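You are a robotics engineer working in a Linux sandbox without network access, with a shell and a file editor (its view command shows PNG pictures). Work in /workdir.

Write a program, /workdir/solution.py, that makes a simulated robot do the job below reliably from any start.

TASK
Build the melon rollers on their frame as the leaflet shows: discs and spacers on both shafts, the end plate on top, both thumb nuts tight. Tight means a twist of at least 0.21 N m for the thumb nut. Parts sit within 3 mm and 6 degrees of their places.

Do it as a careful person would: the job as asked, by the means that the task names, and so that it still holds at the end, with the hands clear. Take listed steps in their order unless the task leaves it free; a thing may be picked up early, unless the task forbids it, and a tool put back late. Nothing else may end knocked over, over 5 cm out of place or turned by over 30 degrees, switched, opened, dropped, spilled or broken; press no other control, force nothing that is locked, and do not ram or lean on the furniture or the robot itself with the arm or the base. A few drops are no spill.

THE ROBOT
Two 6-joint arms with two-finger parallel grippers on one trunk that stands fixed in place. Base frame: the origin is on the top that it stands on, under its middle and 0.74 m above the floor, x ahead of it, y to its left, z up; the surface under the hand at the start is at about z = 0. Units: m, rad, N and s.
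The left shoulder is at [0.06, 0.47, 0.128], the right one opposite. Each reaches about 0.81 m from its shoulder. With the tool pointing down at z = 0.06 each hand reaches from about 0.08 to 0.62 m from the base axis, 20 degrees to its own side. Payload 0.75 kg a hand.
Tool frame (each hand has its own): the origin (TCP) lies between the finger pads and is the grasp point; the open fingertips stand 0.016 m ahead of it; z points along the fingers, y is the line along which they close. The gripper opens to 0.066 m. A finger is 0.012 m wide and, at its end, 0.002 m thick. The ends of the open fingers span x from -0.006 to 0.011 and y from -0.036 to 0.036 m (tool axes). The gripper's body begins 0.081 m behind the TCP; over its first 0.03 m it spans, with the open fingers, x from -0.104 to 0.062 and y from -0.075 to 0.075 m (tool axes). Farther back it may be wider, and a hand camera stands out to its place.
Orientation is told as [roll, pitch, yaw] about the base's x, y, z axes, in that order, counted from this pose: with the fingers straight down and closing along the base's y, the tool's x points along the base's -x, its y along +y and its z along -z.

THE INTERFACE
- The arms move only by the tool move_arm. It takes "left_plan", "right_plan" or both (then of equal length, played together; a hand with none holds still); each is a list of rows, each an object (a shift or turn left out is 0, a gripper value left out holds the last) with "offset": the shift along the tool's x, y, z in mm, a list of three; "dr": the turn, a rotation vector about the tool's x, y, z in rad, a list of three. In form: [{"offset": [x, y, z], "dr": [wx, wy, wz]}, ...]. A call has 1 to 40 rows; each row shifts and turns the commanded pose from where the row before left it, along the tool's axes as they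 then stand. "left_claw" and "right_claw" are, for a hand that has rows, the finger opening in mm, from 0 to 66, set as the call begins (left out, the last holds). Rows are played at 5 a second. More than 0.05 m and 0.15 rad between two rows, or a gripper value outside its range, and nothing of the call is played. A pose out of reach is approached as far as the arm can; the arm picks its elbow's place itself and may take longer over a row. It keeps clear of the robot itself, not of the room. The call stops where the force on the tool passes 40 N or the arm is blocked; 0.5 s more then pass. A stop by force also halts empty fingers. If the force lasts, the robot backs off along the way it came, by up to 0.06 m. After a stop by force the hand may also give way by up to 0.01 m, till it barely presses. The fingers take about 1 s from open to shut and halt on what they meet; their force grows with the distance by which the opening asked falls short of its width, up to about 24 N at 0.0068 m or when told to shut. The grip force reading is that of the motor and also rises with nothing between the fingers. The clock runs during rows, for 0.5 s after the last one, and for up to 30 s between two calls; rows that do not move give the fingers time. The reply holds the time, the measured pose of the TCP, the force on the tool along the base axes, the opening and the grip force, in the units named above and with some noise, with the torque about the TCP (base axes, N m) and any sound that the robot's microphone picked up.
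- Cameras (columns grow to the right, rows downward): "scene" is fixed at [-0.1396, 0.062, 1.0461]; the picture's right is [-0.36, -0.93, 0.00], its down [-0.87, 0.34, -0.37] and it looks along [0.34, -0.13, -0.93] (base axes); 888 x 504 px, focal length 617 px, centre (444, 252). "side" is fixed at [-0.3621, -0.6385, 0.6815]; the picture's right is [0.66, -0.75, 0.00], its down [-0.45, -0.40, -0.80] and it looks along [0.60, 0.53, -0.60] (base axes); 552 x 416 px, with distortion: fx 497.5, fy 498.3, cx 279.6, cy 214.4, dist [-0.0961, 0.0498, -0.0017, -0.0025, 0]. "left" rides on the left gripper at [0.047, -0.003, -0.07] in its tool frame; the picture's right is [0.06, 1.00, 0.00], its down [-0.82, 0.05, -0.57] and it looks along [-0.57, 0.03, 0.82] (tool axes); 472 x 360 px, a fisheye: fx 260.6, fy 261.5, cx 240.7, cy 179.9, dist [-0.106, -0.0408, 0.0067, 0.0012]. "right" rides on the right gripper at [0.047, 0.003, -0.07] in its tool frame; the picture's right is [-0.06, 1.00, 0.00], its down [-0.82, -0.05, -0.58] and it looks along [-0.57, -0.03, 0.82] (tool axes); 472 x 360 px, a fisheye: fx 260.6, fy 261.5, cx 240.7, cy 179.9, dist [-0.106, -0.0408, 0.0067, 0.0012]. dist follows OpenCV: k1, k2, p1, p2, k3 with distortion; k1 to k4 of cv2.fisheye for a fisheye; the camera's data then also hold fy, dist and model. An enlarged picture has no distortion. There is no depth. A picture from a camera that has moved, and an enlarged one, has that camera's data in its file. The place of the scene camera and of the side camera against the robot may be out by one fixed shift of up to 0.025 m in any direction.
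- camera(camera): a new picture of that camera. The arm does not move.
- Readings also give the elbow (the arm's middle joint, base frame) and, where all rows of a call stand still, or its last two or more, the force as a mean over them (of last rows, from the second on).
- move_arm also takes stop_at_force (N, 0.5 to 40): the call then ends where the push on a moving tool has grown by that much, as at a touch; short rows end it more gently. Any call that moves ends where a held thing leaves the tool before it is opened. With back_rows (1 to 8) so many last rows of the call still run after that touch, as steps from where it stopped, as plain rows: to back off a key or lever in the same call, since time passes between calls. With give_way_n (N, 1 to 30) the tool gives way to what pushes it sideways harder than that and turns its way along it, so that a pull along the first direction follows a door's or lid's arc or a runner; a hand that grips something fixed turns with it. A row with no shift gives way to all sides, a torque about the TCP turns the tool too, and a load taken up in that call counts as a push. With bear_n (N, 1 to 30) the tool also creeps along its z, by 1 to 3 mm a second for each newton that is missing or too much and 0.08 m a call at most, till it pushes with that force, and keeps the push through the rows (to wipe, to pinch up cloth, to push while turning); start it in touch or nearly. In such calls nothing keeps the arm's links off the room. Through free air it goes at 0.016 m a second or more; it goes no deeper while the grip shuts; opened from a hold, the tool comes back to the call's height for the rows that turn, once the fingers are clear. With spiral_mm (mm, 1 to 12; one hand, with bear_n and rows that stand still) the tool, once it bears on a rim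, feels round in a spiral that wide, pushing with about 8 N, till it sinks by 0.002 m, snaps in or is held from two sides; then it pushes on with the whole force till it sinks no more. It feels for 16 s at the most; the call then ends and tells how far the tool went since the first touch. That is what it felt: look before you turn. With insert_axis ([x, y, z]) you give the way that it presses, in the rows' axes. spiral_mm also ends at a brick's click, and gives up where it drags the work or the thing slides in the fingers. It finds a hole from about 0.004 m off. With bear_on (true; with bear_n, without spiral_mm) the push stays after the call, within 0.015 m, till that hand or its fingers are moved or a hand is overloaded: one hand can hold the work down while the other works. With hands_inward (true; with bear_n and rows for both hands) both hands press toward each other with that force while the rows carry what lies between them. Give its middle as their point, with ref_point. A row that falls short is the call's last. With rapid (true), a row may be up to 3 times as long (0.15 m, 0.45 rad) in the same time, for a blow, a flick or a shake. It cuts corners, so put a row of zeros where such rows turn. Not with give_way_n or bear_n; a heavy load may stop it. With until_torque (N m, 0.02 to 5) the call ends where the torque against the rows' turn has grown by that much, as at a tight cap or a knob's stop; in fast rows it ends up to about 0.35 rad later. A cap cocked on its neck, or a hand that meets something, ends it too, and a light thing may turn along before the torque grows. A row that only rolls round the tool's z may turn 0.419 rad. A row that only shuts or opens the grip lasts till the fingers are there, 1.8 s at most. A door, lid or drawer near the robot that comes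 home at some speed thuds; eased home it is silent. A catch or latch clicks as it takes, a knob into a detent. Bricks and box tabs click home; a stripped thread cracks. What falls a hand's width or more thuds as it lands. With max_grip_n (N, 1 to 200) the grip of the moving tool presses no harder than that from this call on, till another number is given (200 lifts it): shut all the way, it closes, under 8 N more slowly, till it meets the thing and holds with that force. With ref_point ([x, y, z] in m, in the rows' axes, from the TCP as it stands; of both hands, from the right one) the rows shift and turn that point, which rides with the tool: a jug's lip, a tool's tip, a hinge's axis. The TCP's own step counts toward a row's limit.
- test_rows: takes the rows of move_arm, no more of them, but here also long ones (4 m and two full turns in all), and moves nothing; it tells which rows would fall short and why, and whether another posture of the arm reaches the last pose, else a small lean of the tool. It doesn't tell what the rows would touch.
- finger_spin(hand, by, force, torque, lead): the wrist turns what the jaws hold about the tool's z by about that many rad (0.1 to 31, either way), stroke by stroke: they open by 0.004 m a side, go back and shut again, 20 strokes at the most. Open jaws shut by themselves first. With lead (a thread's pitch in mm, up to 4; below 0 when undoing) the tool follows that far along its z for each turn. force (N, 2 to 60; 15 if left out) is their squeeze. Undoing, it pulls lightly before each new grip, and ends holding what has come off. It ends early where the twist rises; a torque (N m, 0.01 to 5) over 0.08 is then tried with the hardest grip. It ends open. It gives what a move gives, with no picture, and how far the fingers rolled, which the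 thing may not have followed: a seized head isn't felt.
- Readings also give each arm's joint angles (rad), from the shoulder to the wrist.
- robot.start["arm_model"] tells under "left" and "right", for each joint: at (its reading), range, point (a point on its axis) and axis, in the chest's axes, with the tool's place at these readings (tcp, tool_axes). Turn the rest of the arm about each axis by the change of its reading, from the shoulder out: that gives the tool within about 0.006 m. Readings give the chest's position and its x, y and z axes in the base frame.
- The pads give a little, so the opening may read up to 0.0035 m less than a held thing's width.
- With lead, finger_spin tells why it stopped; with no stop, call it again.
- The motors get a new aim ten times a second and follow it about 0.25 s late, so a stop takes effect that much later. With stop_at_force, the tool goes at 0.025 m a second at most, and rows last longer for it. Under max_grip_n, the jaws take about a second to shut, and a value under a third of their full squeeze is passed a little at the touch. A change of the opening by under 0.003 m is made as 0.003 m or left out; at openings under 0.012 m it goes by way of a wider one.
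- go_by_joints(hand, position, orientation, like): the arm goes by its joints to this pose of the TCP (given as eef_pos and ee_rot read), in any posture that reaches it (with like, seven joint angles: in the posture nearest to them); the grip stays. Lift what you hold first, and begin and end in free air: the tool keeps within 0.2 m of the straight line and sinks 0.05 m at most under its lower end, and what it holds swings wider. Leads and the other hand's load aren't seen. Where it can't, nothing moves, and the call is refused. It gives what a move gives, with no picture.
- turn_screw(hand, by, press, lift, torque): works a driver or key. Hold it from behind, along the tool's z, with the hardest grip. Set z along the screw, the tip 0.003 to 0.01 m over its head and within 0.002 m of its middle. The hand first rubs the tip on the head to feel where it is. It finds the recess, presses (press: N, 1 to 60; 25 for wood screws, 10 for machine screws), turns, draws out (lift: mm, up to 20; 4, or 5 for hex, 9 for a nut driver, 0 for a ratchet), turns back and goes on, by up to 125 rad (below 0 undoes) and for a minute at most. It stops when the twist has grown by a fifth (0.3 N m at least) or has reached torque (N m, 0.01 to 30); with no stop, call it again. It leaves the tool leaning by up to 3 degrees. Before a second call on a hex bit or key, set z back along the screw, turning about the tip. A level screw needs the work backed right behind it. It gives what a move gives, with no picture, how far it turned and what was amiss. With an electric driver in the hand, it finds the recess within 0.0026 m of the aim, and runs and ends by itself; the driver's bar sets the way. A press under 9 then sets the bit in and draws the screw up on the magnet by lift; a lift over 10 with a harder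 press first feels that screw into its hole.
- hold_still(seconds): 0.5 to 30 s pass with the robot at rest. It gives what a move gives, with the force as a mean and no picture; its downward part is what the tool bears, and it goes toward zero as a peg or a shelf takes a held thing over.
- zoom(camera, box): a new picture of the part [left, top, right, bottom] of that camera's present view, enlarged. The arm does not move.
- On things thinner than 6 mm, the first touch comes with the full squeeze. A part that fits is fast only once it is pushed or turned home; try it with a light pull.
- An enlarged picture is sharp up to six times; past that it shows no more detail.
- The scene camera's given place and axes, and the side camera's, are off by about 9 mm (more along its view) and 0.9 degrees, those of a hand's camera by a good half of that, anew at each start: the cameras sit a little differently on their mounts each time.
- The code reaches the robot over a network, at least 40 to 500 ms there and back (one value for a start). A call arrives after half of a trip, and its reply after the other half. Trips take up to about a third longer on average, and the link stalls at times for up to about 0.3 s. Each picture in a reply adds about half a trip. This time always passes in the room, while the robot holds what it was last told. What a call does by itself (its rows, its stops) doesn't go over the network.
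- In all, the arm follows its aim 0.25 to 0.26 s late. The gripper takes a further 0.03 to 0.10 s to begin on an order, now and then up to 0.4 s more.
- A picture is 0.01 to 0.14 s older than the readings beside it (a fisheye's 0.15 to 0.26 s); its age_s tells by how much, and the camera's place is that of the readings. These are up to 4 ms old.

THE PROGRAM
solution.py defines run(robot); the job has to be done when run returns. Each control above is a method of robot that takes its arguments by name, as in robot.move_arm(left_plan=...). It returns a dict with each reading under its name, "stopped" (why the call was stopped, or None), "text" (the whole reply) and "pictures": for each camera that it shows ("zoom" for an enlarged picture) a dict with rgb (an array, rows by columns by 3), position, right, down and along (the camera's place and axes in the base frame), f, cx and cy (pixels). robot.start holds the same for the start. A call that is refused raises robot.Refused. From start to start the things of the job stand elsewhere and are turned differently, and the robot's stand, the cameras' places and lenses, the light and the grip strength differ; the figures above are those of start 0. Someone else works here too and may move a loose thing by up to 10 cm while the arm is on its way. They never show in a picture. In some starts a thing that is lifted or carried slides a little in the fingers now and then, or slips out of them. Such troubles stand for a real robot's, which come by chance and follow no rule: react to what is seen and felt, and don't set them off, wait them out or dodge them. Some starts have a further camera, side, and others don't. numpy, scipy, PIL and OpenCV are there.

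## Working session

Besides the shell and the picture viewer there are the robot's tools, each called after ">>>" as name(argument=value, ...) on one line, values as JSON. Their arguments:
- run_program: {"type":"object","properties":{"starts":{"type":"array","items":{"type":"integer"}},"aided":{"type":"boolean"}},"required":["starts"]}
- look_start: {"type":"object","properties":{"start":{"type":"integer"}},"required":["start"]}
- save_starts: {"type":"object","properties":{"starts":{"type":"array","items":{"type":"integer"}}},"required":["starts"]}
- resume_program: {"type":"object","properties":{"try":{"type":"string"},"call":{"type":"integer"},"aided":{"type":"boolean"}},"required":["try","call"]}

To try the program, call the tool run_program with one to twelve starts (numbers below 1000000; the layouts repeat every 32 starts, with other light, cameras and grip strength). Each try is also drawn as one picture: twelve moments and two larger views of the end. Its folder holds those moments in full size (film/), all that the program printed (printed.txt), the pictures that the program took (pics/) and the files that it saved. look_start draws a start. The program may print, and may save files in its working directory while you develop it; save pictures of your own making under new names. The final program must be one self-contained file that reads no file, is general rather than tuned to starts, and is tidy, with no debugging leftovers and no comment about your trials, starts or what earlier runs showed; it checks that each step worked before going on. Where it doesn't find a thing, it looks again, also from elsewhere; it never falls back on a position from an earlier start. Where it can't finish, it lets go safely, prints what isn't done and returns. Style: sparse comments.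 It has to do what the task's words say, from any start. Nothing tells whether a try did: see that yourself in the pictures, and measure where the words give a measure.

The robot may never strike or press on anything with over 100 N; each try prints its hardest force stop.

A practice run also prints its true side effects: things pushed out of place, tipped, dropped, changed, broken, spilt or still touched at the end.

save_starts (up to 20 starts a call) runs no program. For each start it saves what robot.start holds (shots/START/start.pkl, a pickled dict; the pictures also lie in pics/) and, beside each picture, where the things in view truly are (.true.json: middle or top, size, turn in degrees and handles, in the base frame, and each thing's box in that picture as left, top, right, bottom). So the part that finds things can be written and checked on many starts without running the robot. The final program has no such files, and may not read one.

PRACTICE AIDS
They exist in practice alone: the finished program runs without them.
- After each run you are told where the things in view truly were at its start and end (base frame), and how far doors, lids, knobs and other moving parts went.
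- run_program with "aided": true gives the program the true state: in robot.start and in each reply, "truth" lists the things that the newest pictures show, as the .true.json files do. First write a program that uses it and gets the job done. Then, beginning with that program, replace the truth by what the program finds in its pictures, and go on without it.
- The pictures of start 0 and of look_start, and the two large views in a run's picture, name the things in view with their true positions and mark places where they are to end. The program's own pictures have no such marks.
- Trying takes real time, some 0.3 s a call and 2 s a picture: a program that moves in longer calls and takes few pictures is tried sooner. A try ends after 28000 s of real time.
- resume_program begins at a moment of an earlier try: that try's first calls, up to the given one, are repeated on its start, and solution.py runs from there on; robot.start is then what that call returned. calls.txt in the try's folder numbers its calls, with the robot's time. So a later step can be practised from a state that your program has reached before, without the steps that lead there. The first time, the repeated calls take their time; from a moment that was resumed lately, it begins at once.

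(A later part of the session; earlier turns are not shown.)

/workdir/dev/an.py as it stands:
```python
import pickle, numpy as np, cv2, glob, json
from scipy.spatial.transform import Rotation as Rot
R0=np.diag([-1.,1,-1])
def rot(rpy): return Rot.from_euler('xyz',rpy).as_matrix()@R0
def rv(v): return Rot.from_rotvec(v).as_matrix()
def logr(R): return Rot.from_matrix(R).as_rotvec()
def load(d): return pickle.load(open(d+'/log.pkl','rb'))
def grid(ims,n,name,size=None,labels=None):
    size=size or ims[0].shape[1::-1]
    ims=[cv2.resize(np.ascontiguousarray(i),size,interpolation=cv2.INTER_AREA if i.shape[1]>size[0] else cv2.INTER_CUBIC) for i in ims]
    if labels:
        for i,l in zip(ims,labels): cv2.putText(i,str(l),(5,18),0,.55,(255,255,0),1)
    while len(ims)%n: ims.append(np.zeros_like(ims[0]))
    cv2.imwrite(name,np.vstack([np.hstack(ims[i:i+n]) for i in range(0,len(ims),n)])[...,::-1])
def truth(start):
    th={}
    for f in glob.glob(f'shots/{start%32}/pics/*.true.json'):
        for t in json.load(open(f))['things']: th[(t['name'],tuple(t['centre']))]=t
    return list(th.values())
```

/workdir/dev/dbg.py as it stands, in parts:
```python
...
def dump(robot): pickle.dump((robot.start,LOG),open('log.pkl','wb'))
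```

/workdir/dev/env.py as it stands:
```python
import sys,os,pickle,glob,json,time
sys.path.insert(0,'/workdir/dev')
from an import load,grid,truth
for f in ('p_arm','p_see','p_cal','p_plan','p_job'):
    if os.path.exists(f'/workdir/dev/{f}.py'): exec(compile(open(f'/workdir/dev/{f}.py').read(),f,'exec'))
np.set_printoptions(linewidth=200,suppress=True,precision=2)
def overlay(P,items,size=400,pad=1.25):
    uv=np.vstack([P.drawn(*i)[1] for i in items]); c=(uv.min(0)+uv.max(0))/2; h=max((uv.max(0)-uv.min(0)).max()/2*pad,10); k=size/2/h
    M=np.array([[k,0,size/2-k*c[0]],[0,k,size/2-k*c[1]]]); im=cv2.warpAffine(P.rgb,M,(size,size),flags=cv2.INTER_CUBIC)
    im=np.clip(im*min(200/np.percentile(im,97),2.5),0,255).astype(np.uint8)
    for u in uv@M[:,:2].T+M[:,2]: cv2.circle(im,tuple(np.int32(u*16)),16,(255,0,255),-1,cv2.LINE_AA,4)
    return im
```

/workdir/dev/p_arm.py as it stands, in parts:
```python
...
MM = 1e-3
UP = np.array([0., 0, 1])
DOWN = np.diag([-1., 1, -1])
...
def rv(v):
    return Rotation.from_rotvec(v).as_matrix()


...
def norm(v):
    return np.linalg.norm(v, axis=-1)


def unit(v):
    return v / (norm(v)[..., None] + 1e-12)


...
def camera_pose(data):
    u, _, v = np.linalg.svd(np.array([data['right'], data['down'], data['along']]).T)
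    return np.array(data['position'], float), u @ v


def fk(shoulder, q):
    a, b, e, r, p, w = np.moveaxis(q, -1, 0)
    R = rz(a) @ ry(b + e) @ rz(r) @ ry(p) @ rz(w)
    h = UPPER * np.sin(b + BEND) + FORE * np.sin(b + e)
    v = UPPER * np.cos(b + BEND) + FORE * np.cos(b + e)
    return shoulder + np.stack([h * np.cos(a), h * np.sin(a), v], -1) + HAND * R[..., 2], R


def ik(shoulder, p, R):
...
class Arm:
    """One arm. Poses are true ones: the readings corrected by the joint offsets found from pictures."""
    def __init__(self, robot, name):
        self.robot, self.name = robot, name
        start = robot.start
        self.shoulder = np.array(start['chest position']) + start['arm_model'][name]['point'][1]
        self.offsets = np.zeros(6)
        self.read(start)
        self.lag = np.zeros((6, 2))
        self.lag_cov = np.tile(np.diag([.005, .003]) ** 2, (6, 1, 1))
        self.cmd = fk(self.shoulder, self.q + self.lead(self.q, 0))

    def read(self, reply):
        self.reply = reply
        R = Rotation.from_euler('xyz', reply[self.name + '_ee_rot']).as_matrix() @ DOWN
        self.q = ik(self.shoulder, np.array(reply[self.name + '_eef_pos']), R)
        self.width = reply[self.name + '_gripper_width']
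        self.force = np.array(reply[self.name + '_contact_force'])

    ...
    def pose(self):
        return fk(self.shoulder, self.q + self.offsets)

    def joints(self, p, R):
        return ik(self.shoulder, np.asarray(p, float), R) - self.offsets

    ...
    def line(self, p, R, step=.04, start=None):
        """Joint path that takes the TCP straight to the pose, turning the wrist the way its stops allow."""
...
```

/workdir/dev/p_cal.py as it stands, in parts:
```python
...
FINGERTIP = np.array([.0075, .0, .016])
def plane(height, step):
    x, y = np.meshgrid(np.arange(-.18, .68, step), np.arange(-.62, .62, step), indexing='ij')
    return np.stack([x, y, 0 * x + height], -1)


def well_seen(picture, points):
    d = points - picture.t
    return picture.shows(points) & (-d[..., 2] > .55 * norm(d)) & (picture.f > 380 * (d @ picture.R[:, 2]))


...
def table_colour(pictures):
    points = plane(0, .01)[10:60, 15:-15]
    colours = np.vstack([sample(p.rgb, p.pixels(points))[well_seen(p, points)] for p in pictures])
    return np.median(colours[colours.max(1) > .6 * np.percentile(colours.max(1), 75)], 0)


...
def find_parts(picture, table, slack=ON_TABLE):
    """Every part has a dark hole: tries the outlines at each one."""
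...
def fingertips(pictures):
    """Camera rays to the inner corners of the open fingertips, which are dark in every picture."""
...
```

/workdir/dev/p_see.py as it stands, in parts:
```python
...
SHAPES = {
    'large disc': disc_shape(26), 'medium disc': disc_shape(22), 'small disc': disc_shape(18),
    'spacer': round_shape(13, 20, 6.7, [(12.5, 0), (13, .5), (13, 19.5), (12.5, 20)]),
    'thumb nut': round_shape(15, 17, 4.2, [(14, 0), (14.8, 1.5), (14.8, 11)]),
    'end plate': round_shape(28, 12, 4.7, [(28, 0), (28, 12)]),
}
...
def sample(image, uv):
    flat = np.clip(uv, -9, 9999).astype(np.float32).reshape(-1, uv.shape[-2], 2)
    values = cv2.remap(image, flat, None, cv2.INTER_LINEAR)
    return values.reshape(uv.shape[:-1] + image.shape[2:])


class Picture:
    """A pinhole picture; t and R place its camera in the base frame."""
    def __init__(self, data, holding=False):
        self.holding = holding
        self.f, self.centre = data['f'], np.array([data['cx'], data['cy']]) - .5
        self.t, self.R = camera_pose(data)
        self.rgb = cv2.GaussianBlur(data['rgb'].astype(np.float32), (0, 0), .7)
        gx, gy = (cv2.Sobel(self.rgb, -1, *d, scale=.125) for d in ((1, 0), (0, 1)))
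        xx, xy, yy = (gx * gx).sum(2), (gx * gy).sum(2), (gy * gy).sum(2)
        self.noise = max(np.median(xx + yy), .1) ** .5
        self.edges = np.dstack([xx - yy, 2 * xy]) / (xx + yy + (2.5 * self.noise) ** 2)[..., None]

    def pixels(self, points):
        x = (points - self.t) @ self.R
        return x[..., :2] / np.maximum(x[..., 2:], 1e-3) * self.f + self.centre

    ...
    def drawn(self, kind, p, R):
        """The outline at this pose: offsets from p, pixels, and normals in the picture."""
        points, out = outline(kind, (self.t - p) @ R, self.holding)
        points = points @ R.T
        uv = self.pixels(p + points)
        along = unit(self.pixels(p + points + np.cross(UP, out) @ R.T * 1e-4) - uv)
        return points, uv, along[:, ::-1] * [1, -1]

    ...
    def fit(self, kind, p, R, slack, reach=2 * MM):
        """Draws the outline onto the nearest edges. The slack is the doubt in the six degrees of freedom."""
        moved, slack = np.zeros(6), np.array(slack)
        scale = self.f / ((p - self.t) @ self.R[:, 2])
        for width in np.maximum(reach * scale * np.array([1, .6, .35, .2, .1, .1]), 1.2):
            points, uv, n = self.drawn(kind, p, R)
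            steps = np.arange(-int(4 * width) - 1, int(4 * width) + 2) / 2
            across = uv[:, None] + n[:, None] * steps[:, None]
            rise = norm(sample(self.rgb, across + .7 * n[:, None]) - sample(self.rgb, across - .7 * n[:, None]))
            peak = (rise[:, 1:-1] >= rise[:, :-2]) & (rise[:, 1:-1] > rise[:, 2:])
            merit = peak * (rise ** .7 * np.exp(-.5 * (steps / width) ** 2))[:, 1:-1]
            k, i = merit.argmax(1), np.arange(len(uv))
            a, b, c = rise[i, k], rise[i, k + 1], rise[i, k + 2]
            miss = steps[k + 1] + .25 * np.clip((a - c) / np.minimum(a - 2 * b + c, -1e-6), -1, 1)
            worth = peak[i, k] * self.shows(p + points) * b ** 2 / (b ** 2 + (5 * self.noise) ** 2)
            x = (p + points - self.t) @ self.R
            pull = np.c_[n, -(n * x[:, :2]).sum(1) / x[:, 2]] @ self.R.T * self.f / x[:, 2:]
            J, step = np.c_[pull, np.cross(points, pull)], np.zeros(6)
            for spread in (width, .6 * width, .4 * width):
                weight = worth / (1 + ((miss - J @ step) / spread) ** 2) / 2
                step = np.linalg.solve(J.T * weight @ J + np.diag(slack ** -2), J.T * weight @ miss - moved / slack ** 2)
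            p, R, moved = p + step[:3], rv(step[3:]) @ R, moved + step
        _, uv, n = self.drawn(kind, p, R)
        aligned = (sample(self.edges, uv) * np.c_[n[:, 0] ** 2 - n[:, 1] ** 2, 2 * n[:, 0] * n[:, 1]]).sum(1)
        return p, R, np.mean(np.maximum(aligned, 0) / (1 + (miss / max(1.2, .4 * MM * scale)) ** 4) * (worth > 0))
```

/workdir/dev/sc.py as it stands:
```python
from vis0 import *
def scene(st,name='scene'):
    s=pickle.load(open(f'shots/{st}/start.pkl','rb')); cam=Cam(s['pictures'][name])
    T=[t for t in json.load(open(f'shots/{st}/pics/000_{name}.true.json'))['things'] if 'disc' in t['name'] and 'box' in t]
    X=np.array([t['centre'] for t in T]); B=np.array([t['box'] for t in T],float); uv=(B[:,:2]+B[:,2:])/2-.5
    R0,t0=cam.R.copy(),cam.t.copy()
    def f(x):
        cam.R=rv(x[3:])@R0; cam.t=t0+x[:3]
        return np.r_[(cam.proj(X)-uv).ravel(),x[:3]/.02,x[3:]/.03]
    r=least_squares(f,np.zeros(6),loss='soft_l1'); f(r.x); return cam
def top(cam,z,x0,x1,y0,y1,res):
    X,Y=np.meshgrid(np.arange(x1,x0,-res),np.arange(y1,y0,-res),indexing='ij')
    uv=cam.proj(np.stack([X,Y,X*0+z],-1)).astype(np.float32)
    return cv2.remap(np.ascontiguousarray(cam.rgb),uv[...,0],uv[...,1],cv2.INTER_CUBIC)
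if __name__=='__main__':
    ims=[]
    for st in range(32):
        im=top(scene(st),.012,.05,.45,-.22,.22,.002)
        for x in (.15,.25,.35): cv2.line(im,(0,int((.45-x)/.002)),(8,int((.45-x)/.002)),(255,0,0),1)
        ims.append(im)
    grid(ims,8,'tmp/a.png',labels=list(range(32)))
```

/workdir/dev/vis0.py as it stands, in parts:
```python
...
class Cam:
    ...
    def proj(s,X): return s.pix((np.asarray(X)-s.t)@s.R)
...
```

```bash
cd /workdir; python3 - <<'EOF'
s=open('/workdir/dev/p_arm.py').read()
s=s.replace("""        self.lag = np.zeros((6, 2))
""","""        (p, R), (t, C) = self.pose, camera_pose(start['pictures'][name])
        self.mount = self.told_mount = (t - p) @ R, R.T @ C
        self.lag = np.zeros((6, 2))
""")
s=s.replace("    def joints(self","""    def joints_behind(self, picture):
        t, C = picture.told
        R = C @ self.told_mount[1].T
        return ik(self.shoulder, t - R @ self.told_mount[0], R)

    def camera(self, q):
        p, R = fk(self.shoulder, q + self.offsets)
        return p + R @ self.mount[0], R @ self.mount[1]

    def joints(self""")
open('/workdir/dev/p_arm.py','w').write(s)
s=open('/workdir/dev/p_see.py').read()
s=s.replace("self.t, self.R = camera_pose(data)","self.t, self.R = self.told = camera_pose(data)")
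open('/workdir/dev/p_see.py','w').write(s)
EOF
cat >> dev/p_cal.py <<'EOF'


def cluster(parts, gate):
    """Groups sightings of the same thing; returns lists of indices."""
    groups = []
    for i, part in enumerate(parts):
        gaps = [norm((np.median([parts[j].p for j in g], 0) - part.p)[:2]) if parts[g[0]].kind == part.kind else 9
                for g in groups]
        if gaps and min(gaps) < gate:
            groups[np.argmin(gaps)].append(i)
        else:
            groups.append([i])
    return groups


def calibrate(arms, views, colours):
    """Bundle adjustment of joint offsets and camera mounts on the discs. Returns the scene camera's pose."""
    names = ['scene'] + [arm.name for arm in arms]
    tips = [fingertips(views[arm.name]) for arm in arms]
    joints = [np.array([arm.joints_behind(p) for p in views[arm.name]]) for arm in arms]
    pictures = [p for name in names for p in views[name]]
    tables = [colours[name] for name in names for _ in views[name]]
    doubt = np.r_[[.012] * 3, [.015] * 3, ([.015, .015, .015, .06, .025, .05] + [.006] * 3 + [.012] * 3) * 2]
    height, (t0, R0) = SHAPES['large disc'].height, pictures[0].told

    def poses(x):
        count = len(views['scene'])
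        ts, Rs = [np.tile(t0 + x[:3], (count, 1))], [np.tile(rv(x[3:6]) @ R0, (count, 1, 1))]
        for arm, q, y in zip(arms, joints, x[6:30].reshape(2, 12)):
            arm.offsets, arm.mount = y[:6], (arm.told_mount[0] + y[6:9], rv(y[9:]) @ arm.told_mount[1])
            t, R = arm.camera(q)
            ts.append(t)
            Rs.append(R)
        return np.vstack(ts), np.vstack(Rs)

    def misses(x):
        t, R = poses(x)
        marks = np.c_[x[30:].reshape(-1, 2), np.full(len(groups), height)]
        errors = [(unit(np.einsum('ni,nij->nj', marks[mark] - t[view], R[view])) - rays[used]) / .002]
        for arm, tip in zip(arms, tips):
            ends = FINGERTIP + np.array([[0, -OPEN / 2, 0], [0, OPEN / 2, 0]])
            errors += [(unit((ends - arm.mount[0]) @ arm.mount[1]) - tip) / .0012]
        errors = np.vstack(errors)
        return np.r_[(errors / (1 + norm(errors)[:, None] ** 2 / 6) ** power).ravel(), x[:30] / doubt]

    x = np.zeros(30)
    for gate, power, slack in ((.055, .25, .01), (.025, .35, None), (.012, .35, .003), (.008, .35, None)):
        if slack:
            seen = [(k, part) for k, p in enumerate(pictures)
                    for part in find_parts(p, tables[k], [slack] * 3 + [6 * slack] * 3) if 'disc' in part.kind]
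            index = np.array([k for k, _ in seen])
            rays = np.array([unit(part.p - pictures[k].t) @ pictures[k].R for k, part in seen])
        t, R = poses(x)
        ways = np.einsum('nij,nj->ni', R[index], rays)
        spots = t[index] + ways * (height - t[index, 2:]) / ways[:, 2:]
        groups = [g for g in cluster([part._replace(p=p) for (_, part), p in zip(seen, spots)], gate) if len(g) > 2]
        used, mark = np.concatenate(groups), np.repeat(np.arange(len(groups)), [len(g) for g in groups])
        view = index[used]
        x = least_squares(misses, np.r_[x[:30], np.ravel([np.median(spots[g, :2], 0) for g in groups])],
                          x_scale='jac', max_nfev=40).x
        for picture, t, R in zip(pictures, *poses(x)):
            picture.t, picture.R = t, R
        DEBUG(locals())
    return pictures[0].t, pictures[0].R
EOF
sed -i 's/^FINGERTIP = .*/FINGERTIP, OPEN = np.array([.0075, .0, .016]), .066/' dev/p_cal.py
cat > tmp/t4.py <<'EOF'
exec(open('/workdir/dev/env.py').read())
class Fake: pass
def DEBUG(v):
    if v['gate']>.01: return
    e=v['misses'](v['x']); n=len(v['used']); r=norm(e[:3*n].reshape(-1,3))*.002
    T=np.array([t['centre'][:2] for t in truth(st)]); M=v['x'][30:].reshape(-1,2); d=np.array([m-T[norm(T-m).argmin()] for m in M])*1e3
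    print(st,'n',n,len(v['seen']),len(M),'med deg',np.degrees(np.median(r)).round(2),'90%',np.degrees(np.percentile(r,90)).round(2),'map err',norm(d).round(1),'tips',e[3*n:3*n+12].round(1))
    for y in v['x'][6:30].reshape(2,12): print('    ',np.degrees(y[:6]),y[6:9]*1e3,np.degrees(y[9:]))
for st in map(int,sys.argv[1:]):
    s,L=load(f'runs/016_start{st}'); r=Fake(); r.start=s; arms=[Arm(r,'left'),Arm(r,'right')]
    views={n:[Picture(l['pic']) for l in L if l['cam']==n] for n in ('scene','left','right')}
    colours={n:table_colour(v) for n,v in views.items()}; t0=time.time()
    calibrate(arms,views,colours); print('time',time.time()-t0)
    pickle.dump(({n:[(p.t,p.R) for p in v] for n,v in views.items()},colours),open(f'tmp/cal{st}.pkl','wb'))
EOF
python3 tmp/t4.py 8 19 22 27 13
```

```text
Traceback (most recent call last):
  File "/workdir/tmp/t4.py", line 13, in <module>
    calibrate(arms,views,colours); print('time',time.time()-t0)
    ~~~~~~~~~^^^^^^^^^^^^^^^^^^^^
  File "p_cal", line 136, in calibrate
  File "p_cal", line 65, in find_parts
  File "p_cal", line 49, in locate
  File "p_see", line 126, in fit
ValueError: operands could not be broadcast together with shapes (104,) (105,) 
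```

```bash
cd /workdir; python3 - <<'EOF'
s=open('dev/p_see.py').read()
s=s.replace("        _, uv, n = self.drawn(kind, p, R)\n        aligned","        aligned")
open('dev/p_see.py','w').write(s)
EOF
python3 tmp/t4.py 8 19 22 27 13
```

```text
8 n 99 99 12 med deg 0.06 90% 0.1 map err [4.5 3.7 3.1 2.9 3.8 3.1 3.9 5.1 2.5 3.3 2.8 2.9] tips [ 0.5  0.1  0.2 -0.7 -0.   0.2  3.5  0.1  1.5 -0.4  0.3  0.2]
     [ 0.02  0.1  -0.01 -0.74  0.59  0.26] [ 2.32  4.39 -6.38] [-0.15 -0.11 -0.09]
     [ 1.02  0.17  0.19 -2.6  -0.04  0.48] [-3.15  3.13  5.04] [-0.31 -0.4   0.34]
time 11.029580116271973
19 n 112 112 12 med deg 0.04 90% 0.09 map err [2.7 2.2 2.6 3.  3.  3.6 1.7 1.4 3.5 4.1 4.5 2.3] tips [ 0.1  0.3  0.1 -0.5 -0.1  0.2  2.7  0.5  0.9 -0.9  0.7  0.4]
     [-0.56  0.12 -0.68  0.59  0.46 -0.96] [ 6.15 -9.37 -9.05] [-0.01 -0.18 -0.49]
     [ 0.05  0.09 -0.14 -1.28  1.01 -0.61] [ 5.48  0.47 -4.55] [0.21 0.41 0.56]
time 7.920796155929565
22 n 119 119 12 med deg 0.04 90% 0.09 map err [3.6 3.1 4.1 3.1 3.9 4.1 3.8 3.4 3.9 4.  4.1 4.2] tips [ 3.2 -0.4  0.9  0.6 -0.  -0.2  1.1  0.6  0.5 -2.5  2.5  1.2]
     [-0.87  0.49 -0.51  2.58  1.54 -1.16] [-3.78 -3.61  1.18] [ 0.18 -0.11  0.14]
     [-0.4   0.13 -0.03  1.21  0.9   0.21] [5.25 0.93 1.19] [-0.33 -0.4  -0.42]
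time 8.395726442337036
27 n 113 113 12 med deg 0.05 90% 0.12 map err [2.8 3.7 3.1 3.1 2.3 0.3 1.2 1.  1.9 2.4 0.6 0.9] tips [-0.2  0.4 -0.  -2.9  0.3  1.   1.2  0.1  0.4 -2.6  0.5  1.1]
     [-1.19  0.31 -0.52  3.03 -0.44  3.2 ] [-0.51  3.01  5.75] [-0.48 -0.22 -0.49]
     [-0.46 -0.39  0.05  0.5   0.64 -1.24] [ 0.99 -3.56 -5.22] [0.22 0.13 0.01]
time 7.375297546386719
13 n 108 108 12 med deg 0.04 90% 0.1 map err [4.2 3.3 1.4 2.3 3.2 4.5 5.  4.3 4.9 5.1 5.2 6.1] tips [ 0.3  0.2  0.2 -0.7  0.1  0.2  2.6  1.4  1.1 -1.1  0.4  0.5]
     [ 1.09  0.01 -0.29 -1.55  0.72 -2.28] [2.15 1.42 2.6 ] [-0.06  0.25 -0.34]
     [ 0.02 -0.29  0.33  1.14 -1.84 -1.24] [-1.46 -3.18  3.58] [-0.58  0.07 -0.03]
time 6.729520797729492
```

```bash
cd /workdir; sed -i "s/'map err',norm(d).round(1)/'map err',d.mean(0),d.std(0),'scale',np.linalg.lstsq(np.c_[M,M[:,0]*0+1],d,rcond=None)[0][:2].ravel()/; /for y in v/d" tmp/t4.py; python3 tmp/t4.py 8 19 22 27 13 | grep -v time; cat > tmp/t5.py <<'EOF'
exec(open('/workdir/dev/env.py').read())
ims=[]
for st in (8,19,22,27):
  s,L=load(f'runs/015_start{st}'); s,L2=load(f'runs/016_start{st}')
  for h in ('left','right'):
    A=[Picture(l['pic']) for l in L if l['tag']=='fingers' and l['h']==h]; B=[Picture(l['pic']) for l in L2 if l['cam']==h]
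    print(st,h,((fingertips(A)-fingertips(B))/.0012).ravel().round(1))
    for P in (A,B):
      for d in fingertips(P):
        uv=d[:2]/d[2]*P[0].f+P[0].centre; k=2000/P[0].f; M=np.array([[k,0,60-k*uv[0]],[0,k,50-k*uv[1]]]); im=np.uint8(cv2.warpAffine(np.max([p.rgb for p in P],0),M,(120,160),flags=cv2.INTER_CUBIC)); cv2.circle(im,(60,50),2,(255,0,255),-1); ims.append(im)
grid(ims,8,'tmp/a.png')
EOF
python3 tmp/t5.py
```

```text
8 n 99 99 12 med deg 0.06 90% 0.1 map err [-2.84 -1.62] [0.85 1.09] scale [ 2.09  1.66 -1.94  4.14] tips [ 0.5  0.1  0.2 -0.7 -0.   0.2  3.5  0.1  1.5 -0.4  0.3  0.2]
19 n 112 112 12 med deg 0.04 90% 0.09 map err [-0.13 -2.57] [1.36 0.76] scale [ 0.72 -5.23  5.99  1.92] tips [ 0.1  0.3  0.1 -0.5 -0.1  0.2  2.7  0.5  0.9 -0.9  0.7  0.4]
22 n 119 119 12 med deg 0.04 90% 0.09 map err [-3.7   0.72] [0.38 0.25] scale [-2.38 -1.19  1.07 -0.06] tips [ 3.2 -0.4  0.9  0.6 -0.  -0.2  1.1  0.6  0.5 -2.5  2.5  1.2]
27 n 113 113 12 med deg 0.05 90% 0.12 map err [1.21 0.44] [1.2  1.35] scale [ 4.61 -4.97  4.91  3.61] tips [-0.2  0.4 -0.  -2.9  0.3  1.   1.2  0.1  0.4 -2.6  0.5  1.1]
13 n 108 108 12 med deg 0.04 90% 0.1 map err [3.44 2.11] [1.45 0.5 ] scale [ 1.15  4.67 -5.69 -0.3 ] tips [ 0.3  0.2  0.2 -0.7  0.1  0.2  2.6  1.4  1.1 -1.1  0.4  0.5]
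8 left [ 2.2 -3.2  0.1 -2.1 -3.8 -0.1]
8 right [ 0.2 -1.3 -0.2 -1.7 -2.3  0. ]
19 left [ 1.1 -2.1 -0.1 -0.9 -2.3  0. ]
19 right [ 0.7 -2.2 -0.  -2.4 -2.2  0.4]
22 left [ 1.5 -3.1 -0.3 -0.9 -2.7 -0.1]
22 right [ 0.7 -3.  -0.1 -2.1 -3.1  0.2]
27 left [ 1.5 -3.1  0.1 -1.6 -2.8  0.1]
27 right [ 1.  -2.6 -0.2 -1.7 -2.2  0.2]
```

View /workdir/tmp/a.png

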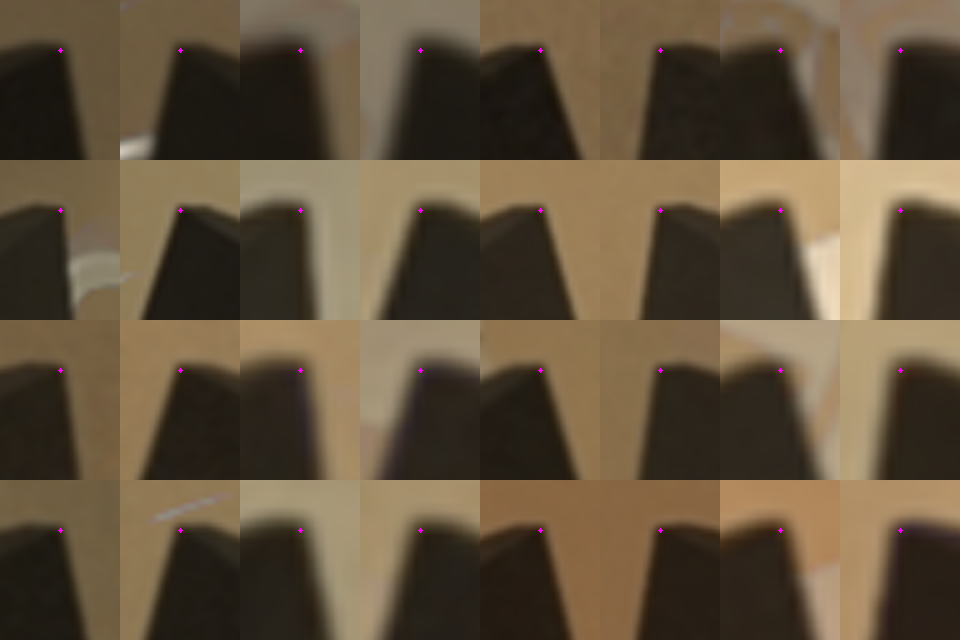

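```bash
cd /workdir; cat > tmp/t6.py <<'EOF'
exec(open('/workdir/dev/env.py').read())
exec(open('/workdir/dev/p_cal.py').read().replace('/ .0012]','/ .05]'))
class Fake: pass
def DEBUG(v): pass
O=[]
for st in (8,19,22,27,13):
    s,L=load(f'runs/016_start{st}'); r=Fake(); r.start=s; arms=[Arm(r,'left'),Arm(r,'right')]
    views={n:[Picture(l['pic']) for l in L if l['cam']==n] for n in ('scene','left','right')}
    colours={n:table_colour(v) for n,v in views.items()}; calibrate(arms,views,colours)
    for a in arms:
        d=fingertips(views[a.name])@a.mount[1].T; t=a.mount[0]; z=min(np.arange(.005,.03,.0001),key=lambda z:abs(norm(np.subtract(*(t+d*((z-t[2])/d[:,2:]))))-.0666)); X=t+d*((z-t[2])/d[:,2:])
        O.append(X.mean(0)*1e3); print(st,a.name,O[-1])
print(np.mean(O,0),np.std(O,0))
EOF
python3 tmp/t6.py
```

```text
8 left [ 7.42  0.07 15.5 ]
8 right [ 8.35 -0.6  14.8 ]
19 left [ 7.6   0.51 16.5 ]
19 right [ 8.47 -0.27 15.8 ]
22 left [ 7.5  -1.41 15.6 ]
22 right [ 8.83  0.23 15.7 ]
27 left [ 8.11  1.05 16.5 ]
27 right [ 8.06  0.01 14.6 ]
13 left [ 7.91  0.27 16.2 ]
13 right [ 8.37  0.08 15.6 ]
[ 8.06 -0.01 15.68] [0.44 0.63 0.6 ]
```

```bash
cd /workdir; python3 - <<'EOF'
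s=open('dev/p_cal.py').read()
s=s.replace("FINGERTIP, OPEN = np.array([.0075, .0, .016]), .066","FINGERTIPS = np.array([[.0079, -.0333, .016], [.0079, .0333, .016]])")
a=s.index("        errors = [(unit"); b=s.index("    x = np.zeros(30)")
s=s[:a]+"""        discs = (unit(np.einsum('ni,nij->nj', marks[mark] - t[view], R[view])) - rays[used]) / .0015
        fingers = [(unit((FINGERTIPS - arm.mount[0]) @ arm.mount[1]) - tip) / .0015 for arm, tip in zip(arms, tips)]
        return np.r_[(discs / (1 + norm(discs)[:, None] ** 2 / 6) ** power).ravel(), np.ravel(fingers), x[:30] / doubt]

"""+s[b:]
s=s.replace("[.006] * 3 + [.012] * 3","[.006] * 3 + [.007] * 3")
open('dev/p_cal.py','w').write(s)
EOF
python3 tmp/t4.py 8 19 22 27 13 | grep -v time | cut -c1-60,120-; cat > tmp/t7.py <<'EOF'
exec(open('/workdir/dev/env.py').read())
def views_of(st):
    s,L=load(f'runs/016_start{st}'); po,colours=pickle.load(open(f'tmp/cal{st}.pkl','rb')); V=[]
    for n in ('scene','left','right'):
        for l,(t,R) in zip([l for l in L if l['cam']==n],po[n]):
            P=Picture(l['pic']); P.t,P.R=t,R; P.name=n; V.append(P)
    return V,colours
if __name__=='__main__':
  ims=[]
  for st in (8,19,22,27,13):
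    V,colours=views_of(st); seen=[(P.name,p) for P in V for p in find_parts(P,colours[P.name])]
    parts=[p for _,p in seen]; out=[]
    for g in cluster(parts,.012):
        k=parts[g[0]].kind; m=np.median([parts[i].p for i in g],0)
        if 'disc' not in k or len(g)<4: out.append((k,(m*1e3).round().astype(int).tolist(),' '.join(seen[i][0][0]+'%d'%(100*parts[i].score) for i in g)))
    print(st); [print('  ',*o) for o in sorted(out)]
    pts=plane(.012,.001)[230:530,400:840]
    st_=np.array([np.where(well_seen(P,pts)[...,None],sample(P.rgb,P.pixels(pts))/colours[P.name].mean()*120,np.nan) for P in V]); ims.append(np.uint8(np.clip(np.nan_to_num(np.nanmedian(st_,0)),0,255)))
  grid(ims,3,'tmp/a.png',(587,400))
EOF
python3 tmp/t7.py
```

```text
8 n 99 99 12 med deg 0.07 90% 0.15 map err [-2.88 -1.73] [0..1  0.  -0.4 -0.1  1.7 -0.2  0.7 -0.3  0.3  0.2]
19 n 112 112 12 med deg 0.05 90% 0.11 map err [-0.29 -2.57]  -0.2  0.3 -0.4 -0.2  0.9 -0.   0.3 -0.3  0.7  0.2]
22 n 119 119 12 med deg 0.06 90% 0.13 map err [-3.7   0.71]   0.3  1.4 -0.  -0.6  0.8  0.5  0.4 -1.6  1.1  0.7]
27 n 113 113 12 med deg 0.08 90% 0.14 map err [1.2  0.37] [10.3 -1.  -0.2  0.3  0.8 -0.2  0.2 -0.8  0.1  0.3]
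13 n 108 108 12 med deg 0.04 90% 0.11 map err [3.44 2.14] [10.1 -0.1 -0.2  0.   0.9  0.6  0.4 -0.8  0.2  0.3]
8
   end plate [121, -53, 12] r68 r50
   end plate [218, -24, 13] s95 l71 l67 l84 l80 r88 r77 r60 r95 r87
   spacer [105, 305, 18] s88 l81 l80 l85 l81 l93 l81
   spacer [319, 129, 19] l48
   spacer [348, 227, 19] s88 l73 l85 l74 l80 l76 l89 l81 l74
   thumb nut [-21, -299, 16] s76 r73 r68
   thumb nut [319, 123, 16] s82 s77 l72 l54 l56 l60 l65 l57 r47
19
   end plate [274, -2, 11] l59
   end plate [454, -23, 13] s88 s72 l89 l80 r95 r80 r88
   spacer [179, -48, 21] l45
   spacer [252, 297, 19] s74 s87 l82 l82 l81 l94 l85 l81 l83 l56 l75 l84 l75
   spacer [411, 402, 19] s88 l84 l88 l91 l75 l74
   spacer [659, -84, 20] r49
   thumb nut [150, -55, 17] s66 s60 l61 l63 l84 r74 r78 r61 r66 r90 r86
   thumb nut [174, -65, 17] r50
   thumb nut [179, 265, 17] s65 l72 l86 l74 l87 l72 l64 l67
   thumb nut [202, 254, 16] l46
22
   end plate [171, 50, 12] l52
   end plate [357, -45, 12] s85 s85 l79 r95 r93 r92
   spacer [240, 333, 19] s83 s85 l79 l81 l72 l76 l93 l86 l80 l79 l69
   spacer [363, 74, 19] s82 s85 s80 s80 l77 l78 l83 l75 l93 r78
   spacer [543, -81, 20] r46
   spacer [616, -120, 20] r49
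   spacer [626, -76, 20] r46
   thumb nut [64, -60, 17] s75 l73 l59 r83 r46 r67 r65 r67 r85
   thumb nut [65, 176, 17] s53 l80 l67 l54 l78 l79
27
   end plate [276, 0, 12] s63
   end plate [404, -1, 13] s87 s87 l92 l77 r94 r87
   spacer [341, 378, 19] l45 l47
   spacer [507, 360, 20] s84 l76 l82 l62 l71
   spacer [514, 262, 19] s83 l79 l76 l76 l69
   thumb nut [342, 382, 17] s67 l55 l61 l63 l67 l70
   thumb nut [482, 69, 17] s73 s77 l77 l58 l72 l71 r67 r53 r58
13
   end plate [279, -98, 10] l63
   end plate [472, -126, 12] s86 r95 r82
   large disc [406, -521, 19] r86 r67 r85
   spacer [115, 7, 19] s88 l77 l79 l82 l74 l74 r55 r71 r85 r76 r75
   spacer [475, 241, 19] s78 l79 l78
   thumb nut [101, -162, 17] s55 r85 r74 r70 r66 r53 r66 r80
   thumb nut [393, 101, 17] s62 l50 l69 l60 l64 l55 l56 l57 r61
```

View /workdir/tmp/a.png

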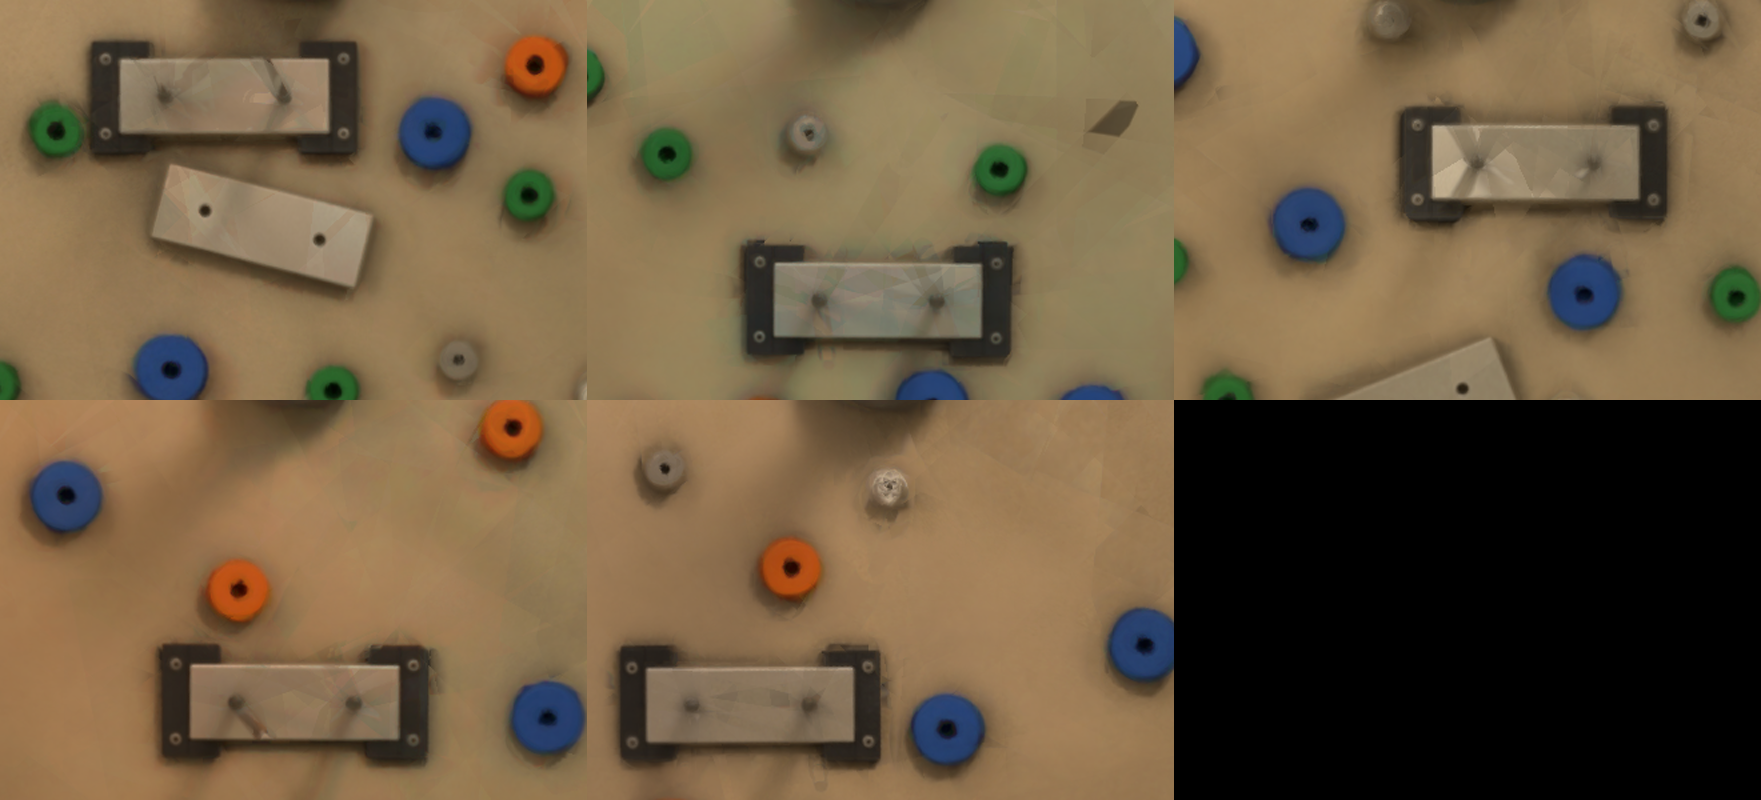

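```bash
cd /workdir; cat > tmp/t8.py <<'EOF'
exec(open('/workdir/dev/env.py').read())
import sc
B=[((-32,32),(-77,77),(-125,-81)),((-112,-30),(-24,24),(-150,-84)),((34,64),(-15,15),(-95,-58)),((-20,28),(33,62),(-81,-45))]
ims=[]
for st,cn,h in ((0,'side','right'),(0,'side','left'),(8,'scene','right'),(15,'scene','right'),(22,'scene','right'),(3,'side','right'),(5,'side','right'),(9,'scene','right')):
    s=pickle.load(open(f'shots/{st}/start.pkl','rb'))
    if cn not in s['pictures']: continue
    cam=sc.scene(st,cn); p=np.array(s[h+'_eef_pos']); R=Rotation.from_euler('xyz',s[h+'_ee_rot']).as_matrix()@DOWN
    c=cam.proj(p+.07*UP); k=470/(cam.f*.3/norm(cam.t-p-.07*UP)); M=np.array([[k,0,235-k*c[0]],[0,k,235-k*c[1]]]); im=cv2.warpAffine(np.uint8(255*(cam.rgb/255.)**.55),M,(470,470),flags=cv2.INTER_CUBIC)
    for b in B:
        C=np.array([[x,y,z] for x in b[0] for y in b[1] for z in b[2]])*MM; uv=np.int32(cam.proj(p+C@R.T)@M[:,:2].T+M[:,2])
        for i in range(8):
            for j in (1,2,4):
                if not i&j: cv2.line(im,tuple(uv[i]),tuple(uv[i+j]),(255,0,255),1)
    cv2.circle(im,tuple(np.int32(cam.proj(p)@M[:,:2].T+M[:,2])),3,(0,255,0),-1); ims.append(im)
grid(ims[:6],3,'tmp/a.png')
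EOF
python3 tmp/t8.py
```

```text
(no output)
```

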